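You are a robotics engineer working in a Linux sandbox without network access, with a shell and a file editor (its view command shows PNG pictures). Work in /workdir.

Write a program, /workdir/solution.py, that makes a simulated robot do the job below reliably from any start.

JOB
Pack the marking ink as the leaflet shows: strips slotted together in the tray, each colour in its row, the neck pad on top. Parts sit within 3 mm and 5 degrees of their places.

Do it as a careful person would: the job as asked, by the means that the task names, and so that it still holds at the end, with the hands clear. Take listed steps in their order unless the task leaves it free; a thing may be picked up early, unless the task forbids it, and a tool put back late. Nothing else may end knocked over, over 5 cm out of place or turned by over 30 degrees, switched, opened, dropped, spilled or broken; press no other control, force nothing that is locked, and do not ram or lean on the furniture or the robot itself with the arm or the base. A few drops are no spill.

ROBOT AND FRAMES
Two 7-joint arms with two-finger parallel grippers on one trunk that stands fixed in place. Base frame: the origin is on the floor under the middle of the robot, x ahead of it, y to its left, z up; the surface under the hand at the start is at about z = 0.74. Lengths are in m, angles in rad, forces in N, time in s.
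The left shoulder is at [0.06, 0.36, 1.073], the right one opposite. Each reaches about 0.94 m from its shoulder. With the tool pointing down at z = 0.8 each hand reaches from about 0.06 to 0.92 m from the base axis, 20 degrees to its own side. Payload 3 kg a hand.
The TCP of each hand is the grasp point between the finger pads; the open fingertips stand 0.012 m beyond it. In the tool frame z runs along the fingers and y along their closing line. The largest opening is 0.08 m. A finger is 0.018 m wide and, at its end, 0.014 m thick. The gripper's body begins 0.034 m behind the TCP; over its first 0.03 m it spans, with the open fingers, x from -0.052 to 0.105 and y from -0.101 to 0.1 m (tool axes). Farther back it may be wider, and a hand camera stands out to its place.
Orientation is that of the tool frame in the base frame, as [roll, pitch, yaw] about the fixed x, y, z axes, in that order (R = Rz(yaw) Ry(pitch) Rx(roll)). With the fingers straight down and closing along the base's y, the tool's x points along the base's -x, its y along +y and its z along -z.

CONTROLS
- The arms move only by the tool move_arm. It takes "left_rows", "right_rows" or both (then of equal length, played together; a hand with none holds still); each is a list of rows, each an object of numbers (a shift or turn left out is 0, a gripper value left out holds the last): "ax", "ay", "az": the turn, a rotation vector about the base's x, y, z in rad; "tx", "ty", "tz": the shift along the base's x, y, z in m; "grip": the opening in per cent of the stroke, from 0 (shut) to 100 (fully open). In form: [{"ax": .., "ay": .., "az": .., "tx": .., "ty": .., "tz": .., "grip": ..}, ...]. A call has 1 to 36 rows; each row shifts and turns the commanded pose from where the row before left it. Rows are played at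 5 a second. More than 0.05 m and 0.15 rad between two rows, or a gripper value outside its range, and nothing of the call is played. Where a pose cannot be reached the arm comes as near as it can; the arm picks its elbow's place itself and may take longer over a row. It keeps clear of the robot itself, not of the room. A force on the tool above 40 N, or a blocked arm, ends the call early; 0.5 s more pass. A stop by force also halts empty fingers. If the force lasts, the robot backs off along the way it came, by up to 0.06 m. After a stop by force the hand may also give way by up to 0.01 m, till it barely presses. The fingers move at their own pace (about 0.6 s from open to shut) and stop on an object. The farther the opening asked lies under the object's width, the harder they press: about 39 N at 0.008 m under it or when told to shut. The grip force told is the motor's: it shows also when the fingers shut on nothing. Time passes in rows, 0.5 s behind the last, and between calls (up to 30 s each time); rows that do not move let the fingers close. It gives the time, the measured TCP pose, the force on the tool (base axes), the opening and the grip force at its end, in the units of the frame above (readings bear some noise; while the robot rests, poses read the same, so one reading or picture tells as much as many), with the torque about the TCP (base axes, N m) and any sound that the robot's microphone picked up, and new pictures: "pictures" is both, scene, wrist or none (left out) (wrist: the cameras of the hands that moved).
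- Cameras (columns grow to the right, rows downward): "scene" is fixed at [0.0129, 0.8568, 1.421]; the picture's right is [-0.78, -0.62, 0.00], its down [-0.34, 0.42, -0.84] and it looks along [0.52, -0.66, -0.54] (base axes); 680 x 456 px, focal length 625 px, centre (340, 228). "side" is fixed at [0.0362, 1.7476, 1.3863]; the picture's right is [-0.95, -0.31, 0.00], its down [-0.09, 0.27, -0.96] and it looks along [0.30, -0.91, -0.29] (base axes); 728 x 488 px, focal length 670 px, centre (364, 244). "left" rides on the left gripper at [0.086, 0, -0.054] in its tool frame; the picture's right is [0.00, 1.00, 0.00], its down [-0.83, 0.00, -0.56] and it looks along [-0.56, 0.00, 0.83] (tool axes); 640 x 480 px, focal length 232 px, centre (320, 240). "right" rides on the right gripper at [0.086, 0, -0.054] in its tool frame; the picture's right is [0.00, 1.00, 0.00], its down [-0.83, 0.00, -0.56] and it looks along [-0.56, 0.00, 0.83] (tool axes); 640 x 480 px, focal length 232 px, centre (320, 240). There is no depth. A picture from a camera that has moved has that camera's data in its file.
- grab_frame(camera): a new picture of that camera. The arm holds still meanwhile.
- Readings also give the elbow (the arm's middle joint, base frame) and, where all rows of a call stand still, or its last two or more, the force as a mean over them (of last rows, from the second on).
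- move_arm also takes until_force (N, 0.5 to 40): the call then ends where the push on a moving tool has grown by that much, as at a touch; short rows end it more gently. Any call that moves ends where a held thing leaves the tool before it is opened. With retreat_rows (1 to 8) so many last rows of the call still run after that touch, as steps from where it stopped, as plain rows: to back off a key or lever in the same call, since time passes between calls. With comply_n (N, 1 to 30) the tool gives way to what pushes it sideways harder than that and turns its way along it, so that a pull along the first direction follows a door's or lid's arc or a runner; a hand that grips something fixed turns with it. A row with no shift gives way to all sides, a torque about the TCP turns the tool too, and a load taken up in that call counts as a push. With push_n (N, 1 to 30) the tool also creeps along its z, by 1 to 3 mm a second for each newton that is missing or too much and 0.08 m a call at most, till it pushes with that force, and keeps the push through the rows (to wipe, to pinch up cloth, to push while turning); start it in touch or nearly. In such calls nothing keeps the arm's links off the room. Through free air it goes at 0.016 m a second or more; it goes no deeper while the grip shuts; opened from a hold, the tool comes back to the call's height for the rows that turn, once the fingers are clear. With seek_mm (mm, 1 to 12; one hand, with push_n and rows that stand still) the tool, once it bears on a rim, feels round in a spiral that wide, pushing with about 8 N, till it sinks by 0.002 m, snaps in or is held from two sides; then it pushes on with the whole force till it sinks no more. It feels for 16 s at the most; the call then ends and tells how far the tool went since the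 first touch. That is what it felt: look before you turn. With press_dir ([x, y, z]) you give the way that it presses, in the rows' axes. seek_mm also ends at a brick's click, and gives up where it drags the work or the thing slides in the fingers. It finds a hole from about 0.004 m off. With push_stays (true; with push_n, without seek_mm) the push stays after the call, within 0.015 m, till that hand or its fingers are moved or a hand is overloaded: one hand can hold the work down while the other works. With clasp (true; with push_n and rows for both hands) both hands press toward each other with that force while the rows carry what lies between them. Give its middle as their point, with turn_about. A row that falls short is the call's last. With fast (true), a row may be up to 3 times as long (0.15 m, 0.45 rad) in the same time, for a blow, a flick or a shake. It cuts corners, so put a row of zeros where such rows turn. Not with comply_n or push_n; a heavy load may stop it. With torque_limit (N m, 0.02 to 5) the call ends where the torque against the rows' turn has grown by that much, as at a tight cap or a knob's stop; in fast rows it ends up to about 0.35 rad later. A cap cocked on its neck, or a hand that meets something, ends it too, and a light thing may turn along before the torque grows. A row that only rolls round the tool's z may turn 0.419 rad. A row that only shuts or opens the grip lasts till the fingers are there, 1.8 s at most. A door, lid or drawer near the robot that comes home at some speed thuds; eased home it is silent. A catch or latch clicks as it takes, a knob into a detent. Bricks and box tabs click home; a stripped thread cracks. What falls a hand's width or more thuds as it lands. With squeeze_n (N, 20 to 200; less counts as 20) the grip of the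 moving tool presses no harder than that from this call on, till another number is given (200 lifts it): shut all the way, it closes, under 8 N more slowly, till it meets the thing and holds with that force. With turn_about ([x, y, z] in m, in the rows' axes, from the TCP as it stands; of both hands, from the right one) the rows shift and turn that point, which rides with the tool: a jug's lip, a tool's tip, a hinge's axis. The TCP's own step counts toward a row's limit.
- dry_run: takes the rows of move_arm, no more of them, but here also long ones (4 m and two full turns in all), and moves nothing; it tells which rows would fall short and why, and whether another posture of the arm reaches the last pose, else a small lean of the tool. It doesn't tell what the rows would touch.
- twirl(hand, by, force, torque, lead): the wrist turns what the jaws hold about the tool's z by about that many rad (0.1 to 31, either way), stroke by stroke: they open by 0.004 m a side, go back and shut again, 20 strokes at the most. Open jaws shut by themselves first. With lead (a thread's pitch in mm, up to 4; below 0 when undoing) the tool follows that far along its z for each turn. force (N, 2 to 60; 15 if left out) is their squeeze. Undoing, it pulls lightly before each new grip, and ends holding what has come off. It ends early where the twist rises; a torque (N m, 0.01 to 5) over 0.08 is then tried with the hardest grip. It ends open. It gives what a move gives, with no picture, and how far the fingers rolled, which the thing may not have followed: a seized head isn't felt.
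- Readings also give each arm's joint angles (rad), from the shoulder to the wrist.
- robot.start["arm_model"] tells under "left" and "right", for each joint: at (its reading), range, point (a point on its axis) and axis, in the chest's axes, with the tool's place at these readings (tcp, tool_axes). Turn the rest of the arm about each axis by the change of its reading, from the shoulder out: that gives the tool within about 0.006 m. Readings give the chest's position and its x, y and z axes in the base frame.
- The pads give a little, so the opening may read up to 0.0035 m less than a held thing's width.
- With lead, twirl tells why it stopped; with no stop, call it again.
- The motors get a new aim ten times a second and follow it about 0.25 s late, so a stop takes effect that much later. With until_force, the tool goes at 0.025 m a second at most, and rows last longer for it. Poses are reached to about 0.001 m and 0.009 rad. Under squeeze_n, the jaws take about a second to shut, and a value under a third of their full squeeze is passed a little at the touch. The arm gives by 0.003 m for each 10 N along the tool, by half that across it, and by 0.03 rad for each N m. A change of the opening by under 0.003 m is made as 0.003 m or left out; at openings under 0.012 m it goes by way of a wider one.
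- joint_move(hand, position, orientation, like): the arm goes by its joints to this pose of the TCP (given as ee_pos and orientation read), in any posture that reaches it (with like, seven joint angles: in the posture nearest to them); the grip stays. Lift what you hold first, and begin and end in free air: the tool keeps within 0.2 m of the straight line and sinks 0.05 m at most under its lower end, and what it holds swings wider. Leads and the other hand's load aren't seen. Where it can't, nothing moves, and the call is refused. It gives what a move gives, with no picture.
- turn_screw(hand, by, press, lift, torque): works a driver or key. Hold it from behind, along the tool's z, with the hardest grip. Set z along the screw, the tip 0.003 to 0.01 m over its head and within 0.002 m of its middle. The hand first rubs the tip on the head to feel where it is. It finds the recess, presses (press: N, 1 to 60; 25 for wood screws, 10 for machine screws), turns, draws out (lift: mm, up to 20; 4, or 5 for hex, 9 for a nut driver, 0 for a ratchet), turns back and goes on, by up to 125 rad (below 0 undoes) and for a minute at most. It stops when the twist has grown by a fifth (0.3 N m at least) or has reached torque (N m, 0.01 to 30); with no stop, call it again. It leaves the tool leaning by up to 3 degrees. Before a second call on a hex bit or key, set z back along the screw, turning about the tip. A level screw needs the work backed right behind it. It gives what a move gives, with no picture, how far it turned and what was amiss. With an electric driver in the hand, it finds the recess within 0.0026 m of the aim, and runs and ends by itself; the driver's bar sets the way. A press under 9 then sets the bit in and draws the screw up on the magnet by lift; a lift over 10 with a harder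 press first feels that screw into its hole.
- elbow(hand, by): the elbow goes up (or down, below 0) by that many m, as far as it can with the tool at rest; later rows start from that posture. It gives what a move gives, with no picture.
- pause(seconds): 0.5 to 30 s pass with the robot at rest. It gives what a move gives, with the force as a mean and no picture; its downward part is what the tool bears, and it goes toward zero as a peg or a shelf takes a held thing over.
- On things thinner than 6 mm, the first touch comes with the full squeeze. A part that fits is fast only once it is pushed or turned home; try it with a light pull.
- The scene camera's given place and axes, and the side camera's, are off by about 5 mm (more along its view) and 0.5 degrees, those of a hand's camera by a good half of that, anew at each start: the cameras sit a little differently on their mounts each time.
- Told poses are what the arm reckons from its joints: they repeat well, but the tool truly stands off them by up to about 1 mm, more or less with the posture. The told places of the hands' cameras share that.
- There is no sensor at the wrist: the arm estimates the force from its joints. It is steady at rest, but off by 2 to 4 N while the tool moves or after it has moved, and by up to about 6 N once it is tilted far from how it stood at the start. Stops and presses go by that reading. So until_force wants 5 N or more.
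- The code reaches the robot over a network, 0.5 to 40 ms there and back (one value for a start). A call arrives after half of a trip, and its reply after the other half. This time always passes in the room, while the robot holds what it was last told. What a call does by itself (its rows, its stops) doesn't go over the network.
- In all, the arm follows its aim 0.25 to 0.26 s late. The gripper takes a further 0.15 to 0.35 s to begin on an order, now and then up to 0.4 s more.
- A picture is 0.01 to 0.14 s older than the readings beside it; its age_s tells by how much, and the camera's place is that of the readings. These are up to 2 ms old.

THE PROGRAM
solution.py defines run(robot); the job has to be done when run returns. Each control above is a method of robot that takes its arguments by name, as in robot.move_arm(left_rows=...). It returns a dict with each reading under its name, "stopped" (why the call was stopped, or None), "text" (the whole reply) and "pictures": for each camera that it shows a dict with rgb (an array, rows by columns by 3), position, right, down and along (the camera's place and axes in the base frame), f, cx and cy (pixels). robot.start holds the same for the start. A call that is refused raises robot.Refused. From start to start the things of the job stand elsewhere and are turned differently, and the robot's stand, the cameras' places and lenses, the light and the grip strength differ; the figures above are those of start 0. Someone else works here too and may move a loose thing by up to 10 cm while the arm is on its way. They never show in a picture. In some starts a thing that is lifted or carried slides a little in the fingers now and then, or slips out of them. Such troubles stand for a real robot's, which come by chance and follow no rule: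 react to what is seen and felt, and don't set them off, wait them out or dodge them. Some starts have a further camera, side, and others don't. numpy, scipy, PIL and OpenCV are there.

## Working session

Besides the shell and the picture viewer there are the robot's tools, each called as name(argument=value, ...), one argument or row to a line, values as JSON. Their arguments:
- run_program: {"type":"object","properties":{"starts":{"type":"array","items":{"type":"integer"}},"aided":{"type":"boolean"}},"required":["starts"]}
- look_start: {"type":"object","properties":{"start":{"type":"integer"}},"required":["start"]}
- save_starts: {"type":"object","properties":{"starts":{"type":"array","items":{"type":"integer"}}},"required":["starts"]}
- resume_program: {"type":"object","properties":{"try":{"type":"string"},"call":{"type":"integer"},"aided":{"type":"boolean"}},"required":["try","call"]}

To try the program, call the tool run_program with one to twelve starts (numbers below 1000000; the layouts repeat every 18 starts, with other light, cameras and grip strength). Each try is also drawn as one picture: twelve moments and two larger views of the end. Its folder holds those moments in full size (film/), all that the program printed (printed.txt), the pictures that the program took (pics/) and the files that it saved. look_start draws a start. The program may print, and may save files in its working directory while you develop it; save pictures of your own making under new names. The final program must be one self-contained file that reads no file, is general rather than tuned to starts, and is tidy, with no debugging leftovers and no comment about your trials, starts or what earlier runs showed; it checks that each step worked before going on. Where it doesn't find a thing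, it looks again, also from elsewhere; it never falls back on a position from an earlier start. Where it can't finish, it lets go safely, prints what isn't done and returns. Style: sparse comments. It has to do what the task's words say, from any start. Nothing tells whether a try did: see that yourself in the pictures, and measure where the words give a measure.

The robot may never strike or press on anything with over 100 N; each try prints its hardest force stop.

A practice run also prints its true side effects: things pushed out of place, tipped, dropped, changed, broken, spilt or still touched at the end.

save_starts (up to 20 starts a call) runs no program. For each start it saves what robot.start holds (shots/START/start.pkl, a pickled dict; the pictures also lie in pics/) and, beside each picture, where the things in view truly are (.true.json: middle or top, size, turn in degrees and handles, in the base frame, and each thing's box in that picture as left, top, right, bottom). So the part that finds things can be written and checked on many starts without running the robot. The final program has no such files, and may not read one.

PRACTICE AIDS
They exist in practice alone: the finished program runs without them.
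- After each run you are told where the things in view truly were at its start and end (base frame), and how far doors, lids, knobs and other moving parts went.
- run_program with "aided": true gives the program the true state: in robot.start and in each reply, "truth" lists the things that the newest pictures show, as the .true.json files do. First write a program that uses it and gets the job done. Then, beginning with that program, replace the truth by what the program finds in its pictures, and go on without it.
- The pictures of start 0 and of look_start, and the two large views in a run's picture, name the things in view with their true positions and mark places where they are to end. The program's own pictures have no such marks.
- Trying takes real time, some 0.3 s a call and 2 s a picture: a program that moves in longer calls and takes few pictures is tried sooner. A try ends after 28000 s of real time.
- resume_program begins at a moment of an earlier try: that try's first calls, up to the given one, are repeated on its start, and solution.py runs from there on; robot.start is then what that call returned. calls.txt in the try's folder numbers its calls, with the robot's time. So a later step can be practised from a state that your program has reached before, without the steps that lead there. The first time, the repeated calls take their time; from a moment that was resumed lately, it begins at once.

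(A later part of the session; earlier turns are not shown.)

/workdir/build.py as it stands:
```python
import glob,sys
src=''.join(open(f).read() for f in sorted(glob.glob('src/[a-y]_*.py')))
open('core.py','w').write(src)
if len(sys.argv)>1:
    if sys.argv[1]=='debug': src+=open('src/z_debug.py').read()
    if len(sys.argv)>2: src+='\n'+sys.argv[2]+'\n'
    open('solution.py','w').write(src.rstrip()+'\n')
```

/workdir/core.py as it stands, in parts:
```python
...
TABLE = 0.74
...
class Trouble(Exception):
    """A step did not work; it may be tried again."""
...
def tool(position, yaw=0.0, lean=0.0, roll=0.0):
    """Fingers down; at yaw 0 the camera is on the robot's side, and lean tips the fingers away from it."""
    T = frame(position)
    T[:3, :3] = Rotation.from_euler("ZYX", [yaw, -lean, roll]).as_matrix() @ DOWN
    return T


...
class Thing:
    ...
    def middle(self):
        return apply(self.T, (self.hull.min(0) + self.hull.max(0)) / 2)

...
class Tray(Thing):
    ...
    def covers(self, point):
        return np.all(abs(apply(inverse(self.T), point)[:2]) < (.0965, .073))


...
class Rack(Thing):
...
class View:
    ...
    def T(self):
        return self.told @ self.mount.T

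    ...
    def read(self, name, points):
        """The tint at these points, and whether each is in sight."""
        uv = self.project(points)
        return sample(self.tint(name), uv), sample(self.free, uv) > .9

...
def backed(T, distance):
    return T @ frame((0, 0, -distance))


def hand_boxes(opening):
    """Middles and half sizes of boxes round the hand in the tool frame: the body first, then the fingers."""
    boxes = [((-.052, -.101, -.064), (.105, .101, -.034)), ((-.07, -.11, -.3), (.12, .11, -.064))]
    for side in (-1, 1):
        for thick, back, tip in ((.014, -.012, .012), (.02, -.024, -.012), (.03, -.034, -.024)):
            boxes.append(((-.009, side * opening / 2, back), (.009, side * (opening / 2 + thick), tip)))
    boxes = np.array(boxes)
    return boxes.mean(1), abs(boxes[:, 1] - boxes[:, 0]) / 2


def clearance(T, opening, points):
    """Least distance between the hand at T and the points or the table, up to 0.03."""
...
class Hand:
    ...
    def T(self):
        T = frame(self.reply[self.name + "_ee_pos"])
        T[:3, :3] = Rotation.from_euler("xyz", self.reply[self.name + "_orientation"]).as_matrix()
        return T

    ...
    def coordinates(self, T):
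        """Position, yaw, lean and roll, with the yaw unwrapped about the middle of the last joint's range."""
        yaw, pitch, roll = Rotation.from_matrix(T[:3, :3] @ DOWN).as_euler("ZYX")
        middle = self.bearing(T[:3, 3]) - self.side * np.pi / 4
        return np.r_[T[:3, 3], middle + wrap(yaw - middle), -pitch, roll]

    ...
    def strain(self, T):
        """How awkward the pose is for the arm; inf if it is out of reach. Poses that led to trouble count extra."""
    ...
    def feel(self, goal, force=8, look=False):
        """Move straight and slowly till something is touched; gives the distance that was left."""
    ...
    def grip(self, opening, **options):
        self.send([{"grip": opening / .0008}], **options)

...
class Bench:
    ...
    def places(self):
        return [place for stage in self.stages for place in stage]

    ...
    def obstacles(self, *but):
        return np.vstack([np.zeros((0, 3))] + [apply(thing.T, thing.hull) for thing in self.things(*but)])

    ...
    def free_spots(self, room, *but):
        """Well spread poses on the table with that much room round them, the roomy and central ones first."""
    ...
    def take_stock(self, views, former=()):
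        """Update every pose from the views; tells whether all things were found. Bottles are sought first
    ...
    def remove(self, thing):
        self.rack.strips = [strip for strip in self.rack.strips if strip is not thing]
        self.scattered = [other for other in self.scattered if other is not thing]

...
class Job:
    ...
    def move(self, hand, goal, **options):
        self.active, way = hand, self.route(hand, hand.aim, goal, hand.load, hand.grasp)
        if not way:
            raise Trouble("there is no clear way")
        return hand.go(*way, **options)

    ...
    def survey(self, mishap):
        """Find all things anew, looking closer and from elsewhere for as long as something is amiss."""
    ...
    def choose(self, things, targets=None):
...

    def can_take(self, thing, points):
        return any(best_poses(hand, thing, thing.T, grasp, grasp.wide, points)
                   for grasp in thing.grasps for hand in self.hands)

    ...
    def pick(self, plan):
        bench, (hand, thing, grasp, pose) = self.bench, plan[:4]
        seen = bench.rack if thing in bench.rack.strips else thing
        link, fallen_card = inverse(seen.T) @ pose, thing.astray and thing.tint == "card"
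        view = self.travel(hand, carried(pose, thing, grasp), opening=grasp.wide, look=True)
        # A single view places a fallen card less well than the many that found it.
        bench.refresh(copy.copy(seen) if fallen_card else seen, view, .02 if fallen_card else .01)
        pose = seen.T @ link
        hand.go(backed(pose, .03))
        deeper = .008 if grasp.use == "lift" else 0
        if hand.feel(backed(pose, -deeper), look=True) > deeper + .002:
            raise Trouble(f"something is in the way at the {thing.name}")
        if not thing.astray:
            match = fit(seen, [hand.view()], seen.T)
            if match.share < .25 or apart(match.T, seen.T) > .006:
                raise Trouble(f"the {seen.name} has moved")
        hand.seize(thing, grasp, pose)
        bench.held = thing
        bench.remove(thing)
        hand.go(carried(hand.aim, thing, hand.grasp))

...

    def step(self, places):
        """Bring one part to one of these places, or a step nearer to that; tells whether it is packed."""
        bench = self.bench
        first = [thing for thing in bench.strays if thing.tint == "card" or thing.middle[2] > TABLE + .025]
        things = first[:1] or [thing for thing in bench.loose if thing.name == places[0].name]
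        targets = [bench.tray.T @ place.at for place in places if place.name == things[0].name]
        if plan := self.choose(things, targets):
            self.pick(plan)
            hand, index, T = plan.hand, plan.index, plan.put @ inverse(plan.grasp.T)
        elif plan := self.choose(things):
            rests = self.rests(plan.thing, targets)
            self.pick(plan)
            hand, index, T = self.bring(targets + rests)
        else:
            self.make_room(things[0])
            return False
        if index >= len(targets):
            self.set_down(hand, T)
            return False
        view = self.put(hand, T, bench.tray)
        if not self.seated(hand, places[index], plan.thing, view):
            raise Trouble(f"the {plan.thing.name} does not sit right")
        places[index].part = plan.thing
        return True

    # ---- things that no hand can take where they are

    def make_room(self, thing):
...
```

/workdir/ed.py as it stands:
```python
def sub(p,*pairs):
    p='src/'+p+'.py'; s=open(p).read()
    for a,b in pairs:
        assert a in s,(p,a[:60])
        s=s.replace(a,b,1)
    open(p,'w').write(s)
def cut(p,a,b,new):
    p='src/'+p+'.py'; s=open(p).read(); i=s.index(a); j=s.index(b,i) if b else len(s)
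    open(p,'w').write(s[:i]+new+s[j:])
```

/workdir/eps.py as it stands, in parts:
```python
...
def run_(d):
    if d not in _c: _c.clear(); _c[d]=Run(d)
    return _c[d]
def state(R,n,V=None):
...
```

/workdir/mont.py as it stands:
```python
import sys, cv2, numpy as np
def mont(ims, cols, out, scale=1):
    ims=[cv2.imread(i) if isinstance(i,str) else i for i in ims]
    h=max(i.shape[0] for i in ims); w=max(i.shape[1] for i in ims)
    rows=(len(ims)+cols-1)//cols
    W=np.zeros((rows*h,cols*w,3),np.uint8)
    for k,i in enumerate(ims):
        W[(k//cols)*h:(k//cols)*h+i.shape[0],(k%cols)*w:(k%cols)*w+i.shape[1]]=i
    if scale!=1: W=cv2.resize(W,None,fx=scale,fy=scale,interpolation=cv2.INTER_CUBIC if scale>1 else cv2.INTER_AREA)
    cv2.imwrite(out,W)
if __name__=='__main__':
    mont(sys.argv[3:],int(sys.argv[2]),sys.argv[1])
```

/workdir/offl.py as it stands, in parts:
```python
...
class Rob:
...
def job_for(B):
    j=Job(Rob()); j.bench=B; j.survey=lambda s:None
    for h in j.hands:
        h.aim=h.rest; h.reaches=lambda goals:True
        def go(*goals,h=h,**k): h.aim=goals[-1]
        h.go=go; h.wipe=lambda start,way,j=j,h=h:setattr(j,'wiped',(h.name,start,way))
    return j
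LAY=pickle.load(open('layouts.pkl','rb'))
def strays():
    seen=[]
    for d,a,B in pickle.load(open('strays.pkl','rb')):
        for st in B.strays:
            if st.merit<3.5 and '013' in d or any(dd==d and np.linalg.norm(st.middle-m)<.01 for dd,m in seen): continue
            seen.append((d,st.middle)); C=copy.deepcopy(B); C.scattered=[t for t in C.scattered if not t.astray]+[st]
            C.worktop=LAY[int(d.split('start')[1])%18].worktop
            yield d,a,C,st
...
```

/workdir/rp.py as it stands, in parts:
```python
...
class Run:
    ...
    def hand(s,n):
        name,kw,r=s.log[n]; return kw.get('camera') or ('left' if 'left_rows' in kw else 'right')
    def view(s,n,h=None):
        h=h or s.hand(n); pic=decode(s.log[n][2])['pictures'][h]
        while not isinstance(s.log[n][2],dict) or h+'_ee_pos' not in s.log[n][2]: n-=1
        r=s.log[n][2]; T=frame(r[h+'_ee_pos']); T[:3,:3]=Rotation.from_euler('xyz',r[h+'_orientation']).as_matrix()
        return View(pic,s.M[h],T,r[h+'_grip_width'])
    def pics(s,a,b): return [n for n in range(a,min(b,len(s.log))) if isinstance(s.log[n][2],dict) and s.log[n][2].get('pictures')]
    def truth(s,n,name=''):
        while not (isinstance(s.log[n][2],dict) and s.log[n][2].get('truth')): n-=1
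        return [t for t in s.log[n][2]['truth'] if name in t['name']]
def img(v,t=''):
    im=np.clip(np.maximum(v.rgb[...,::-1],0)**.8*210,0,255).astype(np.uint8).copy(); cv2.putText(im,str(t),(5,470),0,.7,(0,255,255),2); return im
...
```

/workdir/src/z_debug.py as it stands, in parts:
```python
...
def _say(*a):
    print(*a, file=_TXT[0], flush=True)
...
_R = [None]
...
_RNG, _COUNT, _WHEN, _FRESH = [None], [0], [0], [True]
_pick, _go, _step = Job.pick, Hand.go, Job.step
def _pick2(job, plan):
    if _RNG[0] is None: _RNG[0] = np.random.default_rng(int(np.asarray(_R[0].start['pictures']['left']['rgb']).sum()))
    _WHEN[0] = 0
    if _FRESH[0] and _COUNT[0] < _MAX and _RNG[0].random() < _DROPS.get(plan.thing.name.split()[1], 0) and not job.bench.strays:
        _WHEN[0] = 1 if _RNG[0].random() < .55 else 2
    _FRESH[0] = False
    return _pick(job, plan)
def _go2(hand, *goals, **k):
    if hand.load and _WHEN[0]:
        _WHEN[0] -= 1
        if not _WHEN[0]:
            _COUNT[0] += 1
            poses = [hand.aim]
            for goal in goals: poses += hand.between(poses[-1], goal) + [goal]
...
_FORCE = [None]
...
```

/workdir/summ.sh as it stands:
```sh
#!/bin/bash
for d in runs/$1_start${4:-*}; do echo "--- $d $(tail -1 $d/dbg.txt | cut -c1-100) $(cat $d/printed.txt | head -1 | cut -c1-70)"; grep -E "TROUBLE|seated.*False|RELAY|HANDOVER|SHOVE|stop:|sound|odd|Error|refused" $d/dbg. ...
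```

run_program(
  starts=[48,51,58,63],
  aided=true,
)

```text
start 48: the program ran to its end; ended at 421 s after 198 calls; force stops 0; side effects: none; picture: runs/018_start48/film.png
truly, at the start (base frame, m): bottle tray middle [0.645, 0.154, 0.775], turned -124.0 degrees; long strip middle [0.629, 0.393, 0.785], turned -125.0 degrees; long strip middle [0.662, 0.37, 0.785], turned -125.0 degrees; short strip middle [0.531, 0.462, 0.785], turned -125.0 degrees; short strip middle [0.564, 0.439, 0.785], turned -125.0 degrees; short strip middle [0.597, 0.416, 0.785], turned -125.0 degrees; black marking ink bottle middle [0.807, 0.001, 0.788], turned 62.0 degrees; black marking ink bottle middle [0.592, -0.185, 0.788], turned -71.0 degrees; black marking ink bottle middle [0.52, -0.29, 0.788], turned 57.0 degrees; blue marking ink bottle middle [0.765, -0.122, 0.788], turned -18.0 degrees; blue marking ink bottle middle [0.516, -0.074, 0.788], turned -124.0 degrees; blue marking ink bottle middle [0.41, -0.254, 0.788], turned -44.0 degrees; red marking ink bottle middle [0.686, -0.016, 0.788], turned -130.0 degrees; red marking ink bottle middle [0.433, -0.092, 0.788], turned -170.0 degrees; red marking ink bottle middle [0.36, -0.092, 0.788], turned -154.0 degrees; green marking ink bottle middle [0.366, 0.004, 0.788], turned 132.0 degrees
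truly, at the end (base frame, m): bottle tray middle [0.648, 0.152, 0.775], turned -124.0 degrees; long strip middle [0.628, 0.165, 0.777], turned -124.0 degrees; long strip middle [0.667, 0.139, 0.777], turned 56.0 degrees; short strip middle [0.622, 0.113, 0.777], turned 146.0 degrees; short strip middle [0.648, 0.152, 0.777], turned 146.0 degrees; short strip middle [0.673, 0.191, 0.777], turned 146.0 degrees; black marking ink bottle middle [0.688, 0.21, 0.792], turned -168.0 degrees; black marking ink bottle middle [0.726, 0.183, 0.792], turned 87.0 degrees; black marking ink bottle middle [0.65, 0.238, 0.792], turned 104.0 degrees; blue marking ink bottle middle [0.765, -0.122, 0.788], turned -18.0 degrees; blue marking ink bottle middle [0.662, 0.172, 0.792], turned -68.0 degrees; blue marking ink bottle middle [0.624, 0.198, 0.792], turned 26.0 degrees; red marking ink bottle middle [0.686, -0.016, 0.788], turned -130.0 degrees; red marking ink bottle middle [0.433, -0.092, 0.788], turned -170.0 degrees; red marking ink bottle middle [0.36, -0.092, 0.788], turned -154.0 degrees; green marking ink bottle middle [0.366, 0.004, 0.788], turned 132.0 degrees

start 51: the program ran to its end; ended at 560 s after 253 calls; force stops 1, the hardest at 40 N; side effects: none; picture: runs/018_start51/film.png
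truly, at the start (base frame, m): bottle tray middle [0.677, 0.136, 0.775], turned -178.0 degrees; long strip middle [0.656, 0.351, 0.785], turned -90.0 degrees; long strip middle [0.696, 0.351, 0.785], turned -90.0 degrees; short strip middle [0.536, 0.352, 0.785], turned -90.0 degrees; short strip middle [0.576, 0.351, 0.785], turned -90.0 degrees; short strip middle [0.616, 0.351, 0.785], turned -90.0 degrees; black marking ink bottle middle [0.824, -0.131, 0.788], turned 9.0 degrees; black marking ink bottle middle [0.66, -0.163, 0.788], turned -24.0 degrees; black marking ink bottle middle [0.719, -0.235, 0.788], turned -169.0 degrees; blue marking ink bottle middle [0.636, -0.071, 0.788], turned 86.0 degrees; blue marking ink bottle middle [0.821, -0.207, 0.788], turned -5.0 degrees; blue marking ink bottle middle [0.597, -0.382, 0.788], turned -20.0 degrees; red marking ink bottle middle [0.685, -0.36, 0.788], turned -62.0 degrees; red marking ink bottle middle [0.622, 0.0, 0.788], turned -103.0 degrees; red marking ink bottle middle [0.531, -0.247, 0.788], turned -144.0 degrees; green marking ink bottle middle [0.446, -0.107, 0.788], turned -14.0 degrees
truly, at the end (base frame, m): bottle tray middle [0.679, 0.136, 0.775], turned -178.0 degrees; long strip middle [0.679, 0.16, 0.777], turned 2.0 degrees; long strip middle [0.68, 0.113, 0.777], turned 2.0 degrees; short strip middle [0.528, 0.369, 0.766], turned -100.0 degrees; short strip middle [0.562, 0.356, 0.785], turned -100.0 degrees; short strip middle [0.601, 0.348, 0.785], turned -100.0 degrees; black marking ink bottle middle [0.824, -0.131, 0.788], turned 9.0 degrees; black marking ink bottle middle [0.66, -0.163, 0.788], turned -24.0 degrees; black marking ink bottle middle [0.719, -0.235, 0.788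], turned -169.0 degrees; blue marking ink bottle middle [0.636, -0.071, 0.788], turned 86.0 degrees; blue marking ink bottle middle [0.821, -0.207, 0.788], turned -5.0 degrees; blue marking ink bottle middle [0.597, -0.382, 0.788], turned -20.0 degrees; red marking ink bottle middle [0.685, -0.36, 0.788], turned -62.0 degrees; red marking ink bottle middle [0.622, 0.0, 0.788], turned -103.0 degrees; red marking ink bottle middle [0.531, -0.247, 0.788], turned -144.0 degrees; green marking ink bottle middle [0.446, -0.107, 0.788], turned -14.0 degrees
Stopped, since the fingers did not close on the short strip. Not packed: 3 x short strip, 3 x black bottle, 3 x blue bottle, 3 x red bottle, 3 x green bottle, 1 x neck pad

start 58: the program ran to its end; ended at 467 s after 228 calls; force stops 0; side effects: none; picture: runs/018_start58/film.png
truly, at the start (base frame, m): bottle tray middle [0.557, -0.044, 0.775], turned -84.0 degrees; long strip middle [0.451, 0.238, 0.785], turned -63.0 degrees; long strip middle [0.487, 0.256, 0.785], turned -63.0 degrees; short strip middle [0.344, 0.184, 0.785], turned -63.0 degrees; short strip middle [0.379, 0.202, 0.785], turned -63.0 degrees; short strip middle [0.415, 0.22, 0.785], turned -63.0 degrees; black marking ink bottle middle [0.688, -0.032, 0.788], turned -136.0 degrees; black marking ink bottle middle [0.516, -0.275, 0.788], turned 121.0 degrees; black marking ink bottle middle [0.62, -0.207, 0.788], turned -74.0 degrees; blue marking ink bottle middle [0.68, -0.117, 0.788], turned -78.0 degrees; blue marking ink bottle middle [0.512, -0.349, 0.788], turned -15.0 degrees; blue marking ink bottle middle [0.549, -0.205, 0.788], turned 22.0 degrees; red marking ink bottle middle [0.63, -0.449, 0.788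], turned -136.0 degrees; red marking ink bottle middle [0.44, -0.301, 0.788], turned -5.0 degrees; red marking ink bottle middle [0.447, -0.417, 0.788], turned 86.0 degrees; green marking ink bottle middle [0.691, -0.2, 0.788], turned -10.0 degrees
truly, at the end (base frame, m): bottle tray middle [0.557, -0.045, 0.775], turned -83.0 degrees; long strip middle [0.534, -0.048, 0.777], turned -83.0 degrees; long strip middle [0.581, -0.042, 0.777], turned -84.0 degrees; short strip middle [0.563, -0.092, 0.777], turned 7.0 degrees; short strip middle [0.552, 0.002, 0.777], turned 7.0 degrees; short strip middle [0.557, -0.046, 0.777], turned 7.0 degrees; black marking ink bottle middle [0.597, 0.03, 0.792], turned -137.0 degrees; black marking ink bottle middle [0.5, 0.022, 0.792], turned 94.0 degrees; black marking ink bottle middle [0.55, 0.027, 0.792], turned -52.0 degrees; blue marking ink bottle middle [0.509, -0.026, 0.792], turned -38.0 degrees; blue marking ink bottle middle [0.525, -0.239, 0.788], turned 2.0 degrees; blue marking ink bottle middle [0.556, -0.021, 0.792], turned 73.0 degrees; red marking ink bottle middle [0.63, -0.449, 0.788], turned -136.0 degrees; red marking ink bottle middle [0.44, -0.301, 0.788], turned -5.0 degrees; red marking ink bottle middle [0.447, -0.417, 0.788], turned 86.0 degrees; green marking ink bottle middle [0.622, 0.157, 0.788], turned 20.0 degrees

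start 63: the program ran to its end; ended at 404 s after 207 calls; force stops 0; side effects: none; picture: runs/018_start63/film.png
truly, at the start (base frame, m): bottle tray middle [0.541, 0.07, 0.775], turned -9.0 degrees; long strip middle [0.528, 0.344, 0.785], turned -67.0 degrees; long strip middle [0.565, 0.359, 0.785], turned -67.0 degrees; short strip middle [0.418, 0.297, 0.785], turned -67.0 degrees; short strip middle [0.455, 0.313, 0.785], turned -67.0 degrees; short strip middle [0.491, 0.328, 0.785], turned -67.0 degrees; black marking ink bottle middle [0.48, -0.226, 0.788], turned -102.0 degrees; black marking ink bottle middle [0.588, -0.361, 0.788], turned 133.0 degrees; black marking ink bottle middle [0.564, -0.103, 0.788], turned 105.0 degrees; blue marking ink bottle middle [0.685, -0.26, 0.788], turned -171.0 degrees; blue marking ink bottle middle [0.263, -0.085, 0.788], turned 174.0 degrees; blue marking ink bottle middle [0.298, -0.22, 0.788], turned -37.0 degrees; red marking ink bottle middle [0.397, -0.245, 0.788], turned -108.0 degrees; red marking ink bottle middle [0.665, -0.123, 0.788], turned 106.0 degrees; red marking ink bottle middle [0.487, -0.377, 0.788], turned -146.0 degrees; green marking ink bottle middle [0.426, -0.135, 0.788], turned 167.0 degrees
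truly, at the end (base frame, m): bottle tray middle [0.544, 0.068, 0.775], turned -9.0 degrees; long strip middle [0.547, 0.091, 0.777], turned -8.0 degrees; long strip middle [0.54, 0.045, 0.777], turned -8.0 degrees; short strip middle [0.497, 0.075, 0.777], turned -99.0 degrees; short strip middle [0.544, 0.068, 0.777], turned -99.0 degrees; short strip middle [0.59, 0.061, 0.777], turned -98.0 degrees; black marking ink bottle middle [0.473, 0.078, 0.792], turned 1.0 degrees; black marking ink bottle middle [0.467, 0.033, 0.792], turned 178.0 degrees; black marking ink bottle middle [0.482, 0.125, 0.792], turned 126.0 degrees; blue marking ink bottle middle [0.514, 0.026, 0.792], turned -141.0 degrees; blue marking ink bottle middle [0.259, -0.083, 0.788], turned -154.0 degrees; blue marking ink bottle middle [0.52, 0.071, 0.792], turned -1.0 degrees; red marking ink bottle middle [0.397, -0.245, 0.788], turned -108.0 degrees; red marking ink bottle middle [0.665, -0.123, 0.788], turned 106.0 degrees; red marking ink bottle middle [0.487, -0.377, 0.788], turned -146.0 degrees; green marking ink bottle middle [0.561, -0.28, 0.788], turned 144.0 degrees
```

```bash
cd /workdir && ./summ.sh 018 150 14; grep -v "locate" runs/018_start51/dbg.txt | sed -n '20,42p' | cut -c1-170
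```

```text
--- runs/018_start48 END 198 421.0 
FORCED DROP 87 black bottle 1 4
113 222s [black [0.655 -0.182 0.76] -87.0 90] seen bla0.656,-0.182!z0.760,t91,h3
FORCE MOVE 1 bla0.656,-0.182!z0.760,t91,h3
148 326s RELAY 0.5000,0.0050,0.7400,37.5
148 326s make_room RELAY room for bla0.656,-0.182!z0.760,t91,h3
169 367s HO right s0.67 c0.04 h227 cost 0.0 true [0.5 -1.2 1.1] tilt 30
--- runs/018_start51 END 253 559.9 Stopped, since the fingers did not close on the short strip. Not packe
   stop: 55 103.5 stopped in row 4 left hand: the held thing left the tool; the commanded pose is now the measured o
!! 55 103.5 step stopped in row 4 left hand: the held thing left the tool; the commanded pose is now the measured one
85 154s [short [0.557 0.351 0.797] -90.0 42 short [0.577 0.351 0.785] -90.0 3] seen sho0.556,0.350!z0.798,t42,h-0
90 176s wipe SHOVE way [0.0 70.0 -0.0]
120 232s [short [0.531 0.37 0.767] -101.0 92 short [0.578 0.353 0.785] -91.0 3] seen sho0.531,0.370!z0.769,t92,h-11
120 232s drag SHOVE True 0 {}
120 232s make_room RELAY room for sho0.556,0.350!z0.798,t42,h-0
   stop: 123 256.4 stopped in row 3 left hand: the force on the tool passed its limit at 40 N the readings are from 
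!! 123 256.4 step stopped in row 3 left hand: the force on the tool passed its limit at 40 N the readings are from after the stop; the commanded pose 
153 313s [short [0.531 0.37 0.767] -101.0 92] seen sho0.531,0.370!z0.768,t92,h-11
!! 158 339.9 step the fingers did not close on the short strip
190 400s [short [0.53 0.37 0.766] -100.0 90] seen sho0.530,0.369!z0.767,t90,h-11
!! 195 423.9 step the fingers did not close on the short strip
244 522s [short [0.529 0.369 0.766] -100.0 90] seen sho0.529,0.369!z0.767,t90,h-10
--- runs/018_start58 END 228 466.9 
FORCED DROP 110 black bottle 1 4
137 252s [black [0.586 -0.28 0.76] 86.0 90] seen bla0.585,-0.280!z0.760,t90,h-4
FORCE MOVE 1 bla0.585,-0.280!z0.760,t90,h-4
148 293s RELAY 0.6200,0.1550,0.7400,45.0
148 293s make_room RELAY room for bla0.585,-0.280!z0.760,t90,h-4
FORCED DROP 165 blue bottle 3 6
193 384s [] seen blu0.540,-0.045!z0.858,t0,h0
FORCE MOVE 0 blu0.540,-0.045!z0.858,t0,h0
FORCED DROP 210 blue bottle 1 10
216 442s [] seen 
--- runs/018_start63 END 207 403.8 
FORCED DROP 88 black bottle 5 8
116 208s [black [0.463 -0.049 0.76] -8.0 90] seen bla0.462,-0.049!z0.760,t89,h-98
FORCE MOVE 1 bla0.462,-0.049!z0.760,t89,h-98
149 283s RELAY 0.5600,-0.2800,0.7400,7.5
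149 283s make_room RELAY room for bla0.462,-0.049!z0.760,t89,h-98
FORCED DROP 166 blue bottle 1 10
172 331s [] seen 
FORCED DROP 189 blue bottle 0 8
195 380s [] seen 
49 94s seated long strip True
50 94s choose == left short strip grasp 0.00 lean -0.00/-0.00 roll 0.00 pick 0.393 put 0.531
51 98s refresh strip rack (0.6161,0.3506,0.7400,-90.3) s0.73 c0.00 h331 d0.8
53 101s feel 0.0 F[0.5, -1.4, -0.4]
   stop: 55 103.5 stopped in row 4 (left hand): the held thing left the tool; the commanded pose is now the measured o
!! TROUBLE 55 103.5 step stopped in row 4 (left hand): the held thing left the tool; the commanded pose is now the measured one
62 120s take_stock False sho0.557,0.350!z0.798,t44,h-0
85 154s take_stock True sho0.556,0.350!z0.798,t42,h-0
85 154s survey odd: [('short', [0.557, 0.351, 0.797], -90.0, 42), ('short', [0.577, 0.351, 0.785], -90.0, 3)] seen sho0.556,0.350!z0.798,t42,h-0
89 174s feel 25.4 F[0.0, -0.6, 3.9]
90 176s wipe SHOVE way [0.0 70.0 -0.0]
95 193s unwind UNWOUND
97 197s take_stock True sho0.531,0.370!z0.768,t92,h-11
120 232s take_stock True sho0.531,0.370!z0.769,t92,h-11
120 232s survey odd: [('short', [0.531, 0.37, 0.767], -101.0, 92), ('short', [0.578, 0.353, 0.785], -91.0, 3)] seen sho0.531,0.370!z0.769,t92,h-11
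120 232s drag SHOVE True (0,) {}
120 232s make_room RELAY room for sho0.556,0.350!z0.798,t42,h-0
121 232s choose == left short strip grasp 2.75 lean 0.06/0.06 roll -0.04 pick 0.416 put 0.000
122 255s refresh short strip (0.4984,0.3769,0.7699,-101.4) s0.85 c0.00 h139 d0.9
   stop: 123 256.4 stopped in row 3 (left hand): the force on the tool passed its limit at 40 N (the readings are from 
!! TROUBLE 123 256.4 step stopped in row 3 (left hand): the force on the tool passed its limit at 40 N (the readings are from after the stop); the commanded pose is now t
130 273s take_stock False 
153 313s take_stock True sho0.531,0.370!z0.768,t92,h-11
```

```bash
cd /workdir && python - <<'E'
from rp import *
R=Run('018_start51')
print(R.pics(56,160))
ns=[66,68,70,101,122,157]
ns=[min(R.pics(56,260),key=lambda m:abs(m-n)) for n in ns]
mont([img(R.view(n),n) for n in ns],3,'v/a.png',.9)
for n in (88,89,90,91,122,123): r=R.log[n][2]; print(n,r['left_ee_pos'],r['left_orientation'],r['left_contact_force'],r['left_grip_width'],[(t['centre'],t['yaw'],t['tilt']) for t in R.truth(n,'short')])
E
grep "locate strip rack" runs/018_start51/dbg.txt | cut -c1-100 | head -7
```

```text
[58, 59, 61, 62, 65, 67, 69, 71, 73, 75, 77, 79, 81, 83, 85, 92, 93, 96, 97, 100, 102, 104, 106, 108, 110, 112, 114, 116, 118, 120, 122, 126, 127, 129, 130, 133, 135, 137, 139, 141, 143, 145, 147, 149, 151, 153, 155, 157]
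88 [0.5445, 0.4083, 0.8256] [-3.138, 0.396, 1.57] [-0.3, 0.8, 1.4] 0.0 [([0.557, 0.351, 0.797], -90.0, 42), ([0.577, 0.351, 0.785], -90.0, 3), ([0.616, 0.351, 0.785], -90.0, 0)]
89 [0.544, 0.4082, 0.8141] [-3.138, 0.396, 1.57] [0.0, -0.6, 3.9] 0.0 [([0.557, 0.351, 0.797], -90.0, 42), ([0.577, 0.351, 0.785], -90.0, 4), ([0.616, 0.351, 0.785], -90.0, 0)]
90 [0.5444, 0.4713, 0.7954] [-3.138, 0.396, 1.57] [-0.7, 0.3, 2.0] 0.0 [([0.531, 0.37, 0.767], -101.0, 92), ([0.578, 0.353, 0.785], -91.0, 3), ([0.616, 0.353, 0.785], -91.0, 0)]
91 [0.5441, 0.4704, 0.8682] [-3.138, 0.395, 1.57] [2.1, -0.7, 1.0] 0.0 [([0.531, 0.37, 0.767], -101.0, 92), ([0.578, 0.353, 0.785], -91.0, 3), ([0.616, 0.353, 0.785], -91.0, 0)]
122 [0.5426, 0.4261, 0.8937] [-3.108, 0.061, 1.379] [1.7, 1.8, -1.9] 0.0796 [([0.531, 0.37, 0.767], -101.0, 92), ([0.578, 0.353, 0.785], -91.0, 3), ([0.616, 0.353, 0.785], -91.0, 0)]
123 [0.5449, 0.4262, 0.8308] [-3.101, 0.065, 1.387] [1.0, -1.4, 0.6] 0.0796 [([0.531, 0.37, 0.767], -101.0, 92), ([0.576, 0.354, 0.785], -91.0, 0), ([0.617, 0.353, 0.785], -91.0, 0)]
27 47s locate strip rack (0.6166,0.3513,0.7400,-90.4) s0.74 c0.03 h2716
62 120s locate strip rack (0.6160,0.3506,0.7400,-90.2) s0.74 c0.01 h482
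85 154s locate strip rack (0.6158,0.3509,0.7400,-90.3) s0.69 c0.00 h2780
97 197s locate strip rack (0.6167,0.3530,0.7400,-90.7) s0.58 c0.03 h445
120 232s locate strip rack (0.6165,0.3526,0.7400,-90.8) s0.55 c0.01 h2166
130 273s locate strip rack (0.6164,0.3518,0.7400,-91.1) s0.60 c0.02 h396
153 313s locate strip rack (0.6164,0.3525,0.7400,-91.1) s0.62 c0.01 h2423
```

View /workdir/v/a.png

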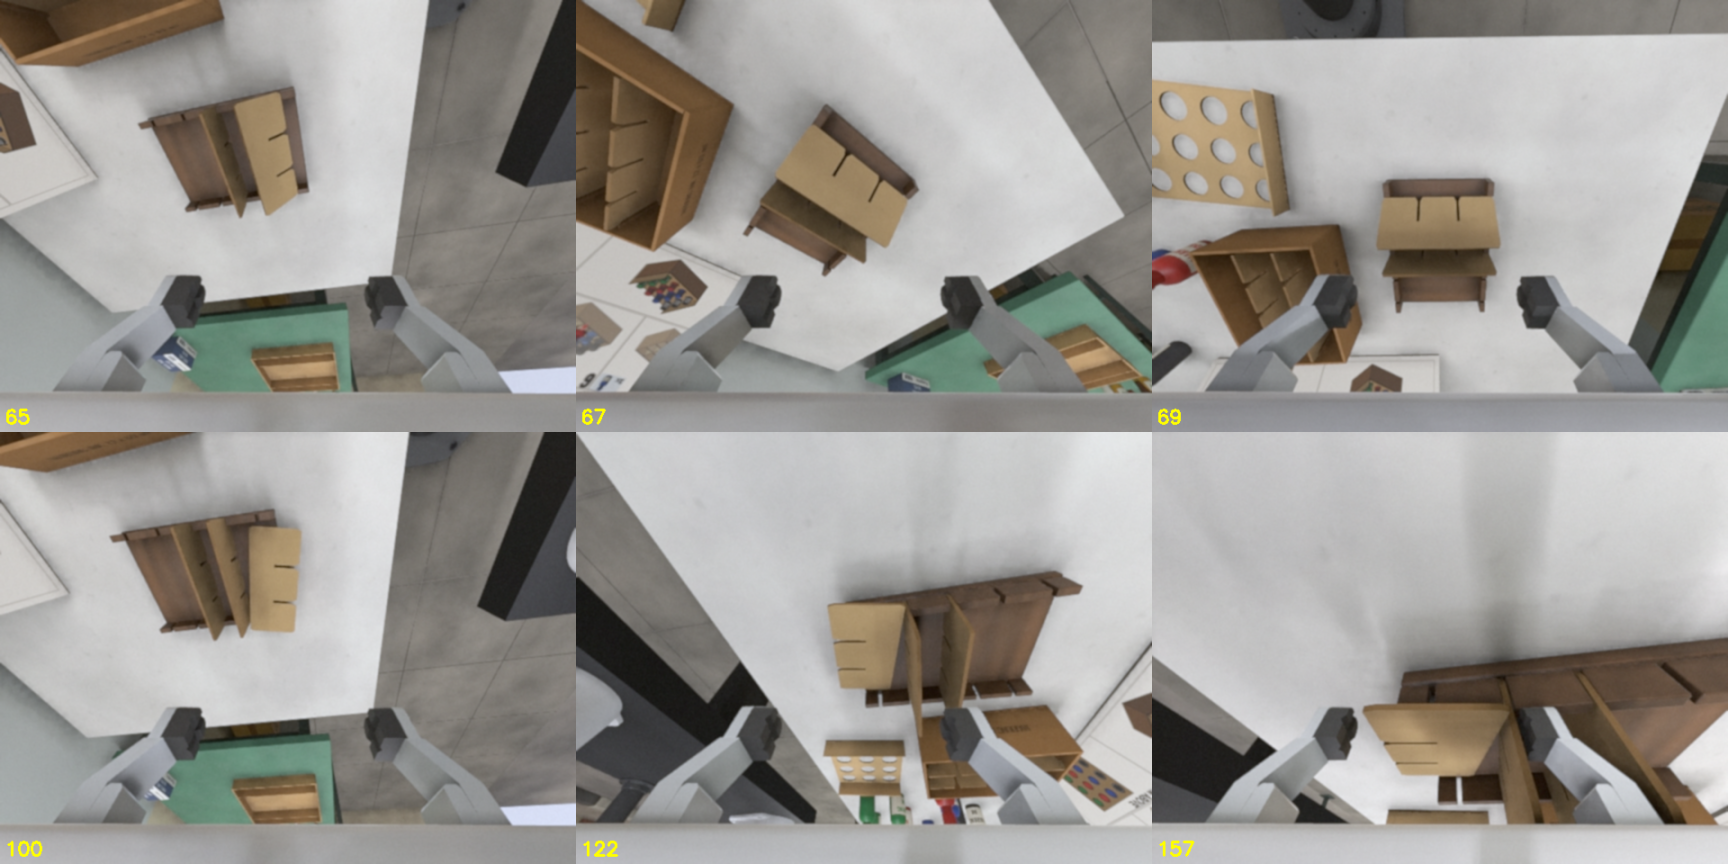

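```bash
cd /workdir && python - <<'E'
from ed import *
sub('d_hand',('''    """Middles and half sizes of boxes round the hand in the tool frame: the body first, then the fingers."""
    boxes = [((-.052, -.101, -.064), (.105, .101, -.034)), ((-.07, -.11, -.3), (.12, .11, -.064))]
''','''    """Middles and half sizes of boxes round the hand in the tool frame: its body, the jaws' gap and the fingers."""
    boxes = [((-.052, -.101, -.064), (.105, .101, -.034)), ((-.07, -.11, -.3), (.12, .11, -.064)),
             ((-.009, -opening / 2, -.034), (.009, opening / 2, .007))]
'''))
sub('f_job',('''        hand.go(backed(pose, .03))
        deeper = .008 if grasp.use == "lift" else 0
        if hand.feel(backed(pose, -deeper), look=True) > deeper + .002:
''','''        deeper = .008 if grasp.use == "lift" else 0
        touched = hand.feel(backed(pose, .03)) if thing.astray else hand.go(backed(pose, .03))
        if touched or hand.feel(backed(pose, -deeper), look=True) > deeper + .002:
'''),
('''        first = [thing for thing in bench.strays if thing.tint == "card" or thing.middle[2] > TABLE + .025]
        things = first[:1] or [thing for thing in bench.loose if thing.name == places[0].name]
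        targets = [bench.tray.T @ place.at for place in places if place.name == things[0].name]
        if plan := self.choose(things, targets):
''','''        things = self.next_things(places[0].name)
        targets = [bench.tray.T @ place.at for place in places if place.name == things[0].name]
        if plan := self.choose(things, targets):
'''),
('''    def step(self, places):''','''    def next_things(self, name):
        """Things of which one is to be moved now: a fallen one that may be in the way, else the parts that are due."""
        bench = self.bench
        due = [thing for thing in bench.loose if thing.name == name]
        for thing in bench.strays:
            if thing.tint == "card" or thing.middle[2] > TABLE + .025:
                on_tray = cKDTree(bench.tray.body).query(thing.body)[0].min() < .01 or bench.tray.covers(thing.middle)
                if on_tray or not any(self.can_take(other) for other in due if other is not thing) or self.can_take(thing):
                    return [thing]
        return due

    def step(self, places):'''),
('''        places[index].part = plan.thing
        return True
''','''        places[index].part = plan.thing
        for stray in [thing for thing in bench.strays if thing.tint == "card"][:1]:
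            self.survey(stray.middle[:2])
        return True
'''),
('''    def can_take(self, thing, points):
        return''','''    def can_take(self, thing, points=None):
        points = self.bench.obstacles(thing) if points is None else points
        return'''))
E
python build.py; cat > t57.py <<'E'
from offl import *
R=run_('018_start51')
for a,b in((56,86),(92,121)):
    V=[R.view(n) for n in R.pics(a,b)]; B,left=state(R,b,V); B.rack.strips=[s for s in Rack().strips[1:3]]; B.scattered=copy.deepcopy(LAY[51%18].scattered); B.area=LAY[51%18].area
    print(B.take_stock(V),[(s.name,s.middle.round(3)) for s in B.strays]); j=job_for(B); st=B.strays[0]
    for k in range(3):
        th=j.next_things('short strip'); p=j.choose(th); print([t.middle.round(3).tolist() for t in th],p and (p.thing.middle.round(3),p.grasp.use,p.grasp.cost,round(clearance(p.pick,p.grasp.wide,B.obstacles(p.thing)),4)))
        if not p or p.thing is st: break
        B.remove(p.thing); B.places[2+k].part=p.thing
E
python t57.py
```

```text
True [('short strip', array([0.556, 0.35 , 0.798]))]
[[0.576, 0.351, 0.785], [0.616, 0.351, 0.785], [0.556, 0.35, 0.798]] (array([0.616, 0.351, 0.785]), 'pack', 0, np.float64(0.0097))
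[[0.556, 0.35, 0.798]] None
True [('short strip', array([0.531, 0.37 , 0.769]))]
[[0.577, 0.353, 0.785], [0.616, 0.353, 0.785], [0.531, 0.37, 0.769]] (array([0.616, 0.353, 0.785]), 'pack', 0, np.float64(0.0124))
[[0.577, 0.353, 0.785], [0.531, 0.37, 0.769]] (array([0.577, 0.353, 0.785]), 'pack', 0, np.float64(0.0293))
[[0.531, 0.37, 0.769]] (array([0.531, 0.37 , 0.769]), 'lift', 5, np.float64(0.0069))
```

```bash
cd /workdir && python - <<'E'
s=open('src/z_debug.py').read()
s=s.replace("""    _FRESH[0] = False
    return _pick(job, plan)
""","""    _FRESH[0] = False
    if _FORCE[0] and _WHEN[0] and 'bottle' in plan.thing.name:
        _WHEN[0] = 0; _pick(job, plan); hand = plan.hand; _COUNT[0] += 1
        spot = next(T for T in job.bench.free_spots(.11) + job.bench.free_spots(.07) if hand.strain(tool(T[:3, 3] + (0, 0, .15))) < 1)
        job.move(hand, tool(spot[:3, 3] + (0, 0, .15), hand.coordinates(hand.aim)[3], hand.coordinates(hand.aim)[4] + .5)); hand.grip(.05)
        _say('   sound FORCED DROP', _R[0].n); raise Trouble('forced drop')
    return _pick(job, plan)
""")
open('src/z_debug.py','w').write(s)
E
python build.py debug "_DROPS,_MAX,_UPTO,_FORCE[0]={'bottle':1},3,8,1"; python -c "import solution"
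```

```text
(no output)
```

run_program(
  starts=[51,58,59],
  aided=true,
)

```text
start 51: the program ran to its end; ended at 329 s after 190 calls; force stops 0; side effects: none; picture: runs/019_start51/film.png
truly, at the start (base frame, m): bottle tray middle [0.677, 0.136, 0.775], turned -178.0 degrees; long strip middle [0.656, 0.351, 0.785], turned -90.0 degrees; long strip middle [0.696, 0.351, 0.785], turned -90.0 degrees; short strip middle [0.536, 0.352, 0.785], turned -90.0 degrees; short strip middle [0.576, 0.351, 0.785], turned -90.0 degrees; short strip middle [0.616, 0.351, 0.785], turned -90.0 degrees; black marking ink bottle middle [0.824, -0.131, 0.788], turned 9.0 degrees; black marking ink bottle middle [0.66, -0.163, 0.788], turned -24.0 degrees; black marking ink bottle middle [0.719, -0.235, 0.788], turned -169.0 degrees; blue marking ink bottle middle [0.636, -0.071, 0.788], turned 86.0 degrees; blue marking ink bottle middle [0.821, -0.207, 0.788], turned -5.0 degrees; blue marking ink bottle middle [0.597, -0.382, 0.788], turned -20.0 degrees; red marking ink bottle middle [0.685, -0.36, 0.788], turned -62.0 degrees; red marking ink bottle middle [0.622, 0.0, 0.788], turned -103.0 degrees; red marking ink bottle middle [0.531, -0.247, 0.788], turned -144.0 degrees; green marking ink bottle middle [0.446, -0.107, 0.788], turned -14.0 degrees
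truly, at the end (base frame, m): bottle tray middle [0.678, 0.134, 0.775], turned -178.0 degrees; long strip middle [0.678, 0.157, 0.777], turned 2.0 degrees; long strip middle [0.679, 0.11, 0.777], turned 1.0 degrees; short strip middle [0.631, 0.133, 0.777], turned -89.0 degrees; short strip middle [0.679, 0.134, 0.777], turned -88.0 degrees; short strip middle [0.725, 0.135, 0.777], turned -89.0 degrees; black marking ink bottle middle [0.824, -0.131, 0.788], turned 9.0 degrees; black marking ink bottle middle [0.38, 0.286, 0.76], turned 52.0 degrees; black marking ink bottle middle [0.719, -0.235, 0.788], turned -169.0 degrees; blue marking ink bottle middle [0.636, -0.071, 0.788], turned 86.0 degrees; blue marking ink bottle middle [0.821, -0.207, 0.788], turned -5.0 degrees; blue marking ink bottle middle [0.597, -0.382, 0.788], turned -20.0 degrees; red marking ink bottle middle [0.685, -0.36, 0.788], turned -62.0 degrees; red marking ink bottle middle [0.622, 0.0, 0.788], turned -103.0 degrees; red marking ink bottle middle [0.531, -0.247, 0.788], turned -144.0 degrees; green marking ink bottle middle [0.446, -0.107, 0.788], turned -14.0 degrees
Stopped, since the arm fell short. Not packed: 3 x black bottle, 3 x blue bottle, 3 x red bottle, 3 x green bottle, 1 x neck pad
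While clearing the hands: the arm fell short

start 58: the program ran to its end; ended at 423 s after 212 calls; force stops 0; side effects: none; picture: runs/019_start58/film.png
truly, at the start (base frame, m): bottle tray middle [0.557, -0.044, 0.775], turned -84.0 degrees; long strip middle [0.451, 0.238, 0.785], turned -63.0 degrees; long strip middle [0.487, 0.256, 0.785], turned -63.0 degrees; short strip middle [0.344, 0.184, 0.785], turned -63.0 degrees; short strip middle [0.379, 0.202, 0.785], turned -63.0 degrees; short strip middle [0.415, 0.22, 0.785], turned -63.0 degrees; black marking ink bottle middle [0.688, -0.032, 0.788], turned -136.0 degrees; black marking ink bottle middle [0.516, -0.275, 0.788], turned 121.0 degrees; black marking ink bottle middle [0.62, -0.207, 0.788], turned -74.0 degrees; blue marking ink bottle middle [0.68, -0.117, 0.788], turned -78.0 degrees; blue marking ink bottle middle [0.512, -0.349, 0.788], turned -15.0 degrees; blue marking ink bottle middle [0.549, -0.205, 0.788], turned 22.0 degrees; red marking ink bottle middle [0.63, -0.449, 0.788], turned -136.0 degrees; red marking ink bottle middle [0.44, -0.301, 0.788], turned -5.0 degrees; red marking ink bottle middle [0.447, -0.417, 0.788], turned 86.0 degrees; green marking ink bottle middle [0.691, -0.2, 0.788], turned -10.0 degrees
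truly, at the end (base frame, m): bottle tray middle [0.56, -0.044, 0.775], turned -83.0 degrees; long strip middle [0.536, -0.046, 0.777], turned -83.0 degrees; long strip middle [0.583, -0.041, 0.777], turned -83.0 degrees; short strip middle [0.565, -0.09, 0.777], turned 7.0 degrees; short strip middle [0.554, 0.003, 0.777], turned 7.0 degrees; short strip middle [0.56, -0.044, 0.777], turned 7.0 degrees; black marking ink bottle middle [0.503, 0.019, 0.792], turned 82.0 degrees; black marking ink bottle middle [0.551, 0.027, 0.792], turned 151.0 degrees; black marking ink bottle middle [0.599, 0.033, 0.792], turned -53.0 degrees; blue marking ink bottle middle [0.68, -0.117, 0.788], turned -78.0 degrees; blue marking ink bottle middle [0.512, -0.349, 0.788], turned -15.0 degrees; blue marking ink bottle middle [0.549, -0.205, 0.788], turned 22.0 degrees; red marking ink bottle middle [0.63, -0.449, 0.788], turned -136.0 degrees; red marking ink bottle middle [0.44, -0.301, 0.788], turned -5.0 degrees; red marking ink bottle middle [0.447, -0.417, 0.788], turned 86.0 degrees; green marking ink bottle middle [0.691, -0.2, 0.788], turned -10.0 degrees

start 59: the program ran to its end; ended at 699 s after 235 calls; force stops 0; side effects: ip black0 on the floor; picture: runs/019_start59/film.png
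truly, at the start (base frame, m): bottle tray middle [0.676, 0.04, 0.775], turned 96.0 degrees; long strip middle [0.697, 0.312, 0.785], turned -67.0 degrees; long strip middle [0.734, 0.327, 0.785], turned -67.0 degrees; short strip middle [0.586, 0.266, 0.785], turned -67.0 degrees; short strip middle [0.623, 0.281, 0.785], turned -67.0 degrees; short strip middle [0.66, 0.296, 0.785], turned -67.0 degrees; black marking ink bottle middle [0.645, -0.133, 0.788], turned 112.0 degrees; black marking ink bottle middle [0.67, -0.319, 0.788], turned -17.0 degrees; black marking ink bottle middle [0.853, -0.301, 0.788], turned -100.0 degrees; blue marking ink bottle middle [0.755, -0.155, 0.788], turned -22.0 degrees; blue marking ink bottle middle [0.737, -0.427, 0.788], turned 49.0 degrees; blue marking ink bottle middle [0.402, -0.139, 0.788], turned 113.0 degrees; red marking ink bottle middle [0.577, -0.195, 0.788], turned -2.0 degrees; red marking ink bottle middle [0.443, -0.336, 0.788], turned -72.0 degrees; red marking ink bottle middle [0.573, -0.332, 0.788], turned -129.0 degrees; green marking ink bottle middle [0.59, -0.451, 0.788], turned -103.0 degrees
truly, at the end (base frame, m): bottle tray middle [0.679, 0.04, 0.775], turned 96.0 degrees; long strip middle [0.656, 0.037, 0.777], turned -84.0 degrees; long strip middle [0.702, 0.042, 0.777], turned -84.0 degrees; short strip middle [0.674, 0.087, 0.777], turned 6.0 degrees; short strip middle [0.679, 0.04, 0.777], turned 6.0 degrees; short strip middle [0.684, -0.007, 0.777], turned 6.0 degrees; black marking ink bottle middle [0.351, -0.015, 0.02], turned 85.0 degrees; black marking ink bottle middle [0.67, -0.319, 0.788], turned -17.0 degrees; black marking ink bottle middle [0.853, -0.301, 0.788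], turned -100.0 degrees; blue marking ink bottle middle [0.755, -0.155, 0.788], turned -22.0 degrees; blue marking ink bottle middle [0.737, -0.427, 0.788], turned 49.0 degrees; blue marking ink bottle middle [0.402, -0.139, 0.788], turned 113.0 degrees; red marking ink bottle middle [0.577, -0.195, 0.788], turned -2.0 degrees; red marking ink bottle middle [0.443, -0.336, 0.788], turned -72.0 degrees; red marking ink bottle middle [0.573, -0.332, 0.788], turned -129.0 degrees; green marking ink bottle middle [0.59, -0.451, 0.788], turned -103.0 degrees
Stopped, since not all parts can be found. Not packed: 3 x black bottle, 3 x blue bottle, 3 x red bottle, 3 x green bottle, 1 x neck pad
```

```bash
cd /workdir && ./summ.sh 019 130 13;  grep -v "locate" runs/019_start51/dbg.txt | grep -B7 -A1 -m1 "fell short" | cut -c1-200; grep -c UNWOUND runs/019*/dbg.txt
```

```text
--- runs/019_start51 END 190 329.0 Stopped, since the arm fell short. Not packed: 3 x black bottle, 3 x b
!! 47 89.3 step the long strip does not go down to its place
53 106s [long  [0.342 0.5 1.077] 0.0 16] seen 
!! 58 117.5 the long strip does not go down to its place
   stop: 60 120.0 stopped in row 6 left hand: the held thing left the tool; the commanded pose is now the measured o
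!! 60 120.0 survey stopped in row 6 left hand: the held thing left the tool; the commanded pose is now the measured one
89 172s [long  [0.579 0.356 0.82] -73.0 90 short [0.575 0.351 0.785] -90.0 3] seen lon0.579,0.356!z0.822,t90,h-164
109 211s HO left s0.69 c0.03 h402 cost 3.0 true [-1.2 0.2 2.0] tilt 87
123 232s HO right s0.81 c0.01 h636 cost 0.0 true [-0.1 0.6 2.0] tilt 60
FORCED DROP 170
!! 174 316.8 survey the arm fell short
!! 177 319.1 survey the arm fell short
!! 180 321.4 survey the arm fell short
!! 183 323.7 survey the arm fell short
--- runs/019_start58 END 212 422.5 
FORCED DROP 90
117 211s [black [0.635 0.253 0.76] -119.0 90] seen bla0.636,0.253!z0.760,t89,h151
FORCE MOVE 1 bla0.636,0.253!z0.760,t89,h151
123 230s push SHOVE way [24.7 44.6 -0.0]
150 276s [black [0.642 0.284 0.759] -88.0 90] seen bla0.643,0.283!z0.760,t89,h-178
150 276s drag SHOVE True 0 {}
176 332s [black [0.642 0.284 0.759] -88.0 90] seen bla0.643,0.283!z0.760,t89,h-178
--- runs/019_start59 END 235 699.0 Stopped, since not all parts can be found. Not packed: 3 x black bottl
FORCED DROP 91
!! 165 438.5 survey not all parts can be found
!! 234 694.9 survey not all parts can be found
162 298s refresh tray (0.6786,0.1335,0.7400,-178.8) s0.68 c0.00 h222 d0.6
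162 298s seated short strip True
163 298s choose == left black bottle grasp 0.12 lean 0.12/0.12 roll -0.00 pick 0.687 put 0.600
164 301s refresh black bottle (0.6612,-0.1644,0.7400,0.0) s0.93 c0.00 h40 d1.9
166 304s feel 0.0 F[2.5, -2.2, 0.9]
   sound FORCED DROP 170
!! TROUBLE 170 312.6 step forced drop
!! TROUBLE 174 316.8 survey the arm fell short
!! TROUBLE 177 319.1 survey the arm fell short
runs/019_start51/dbg.txt:0
runs/019_start58/dbg.txt:0
runs/019_start59/dbg.txt:2
```

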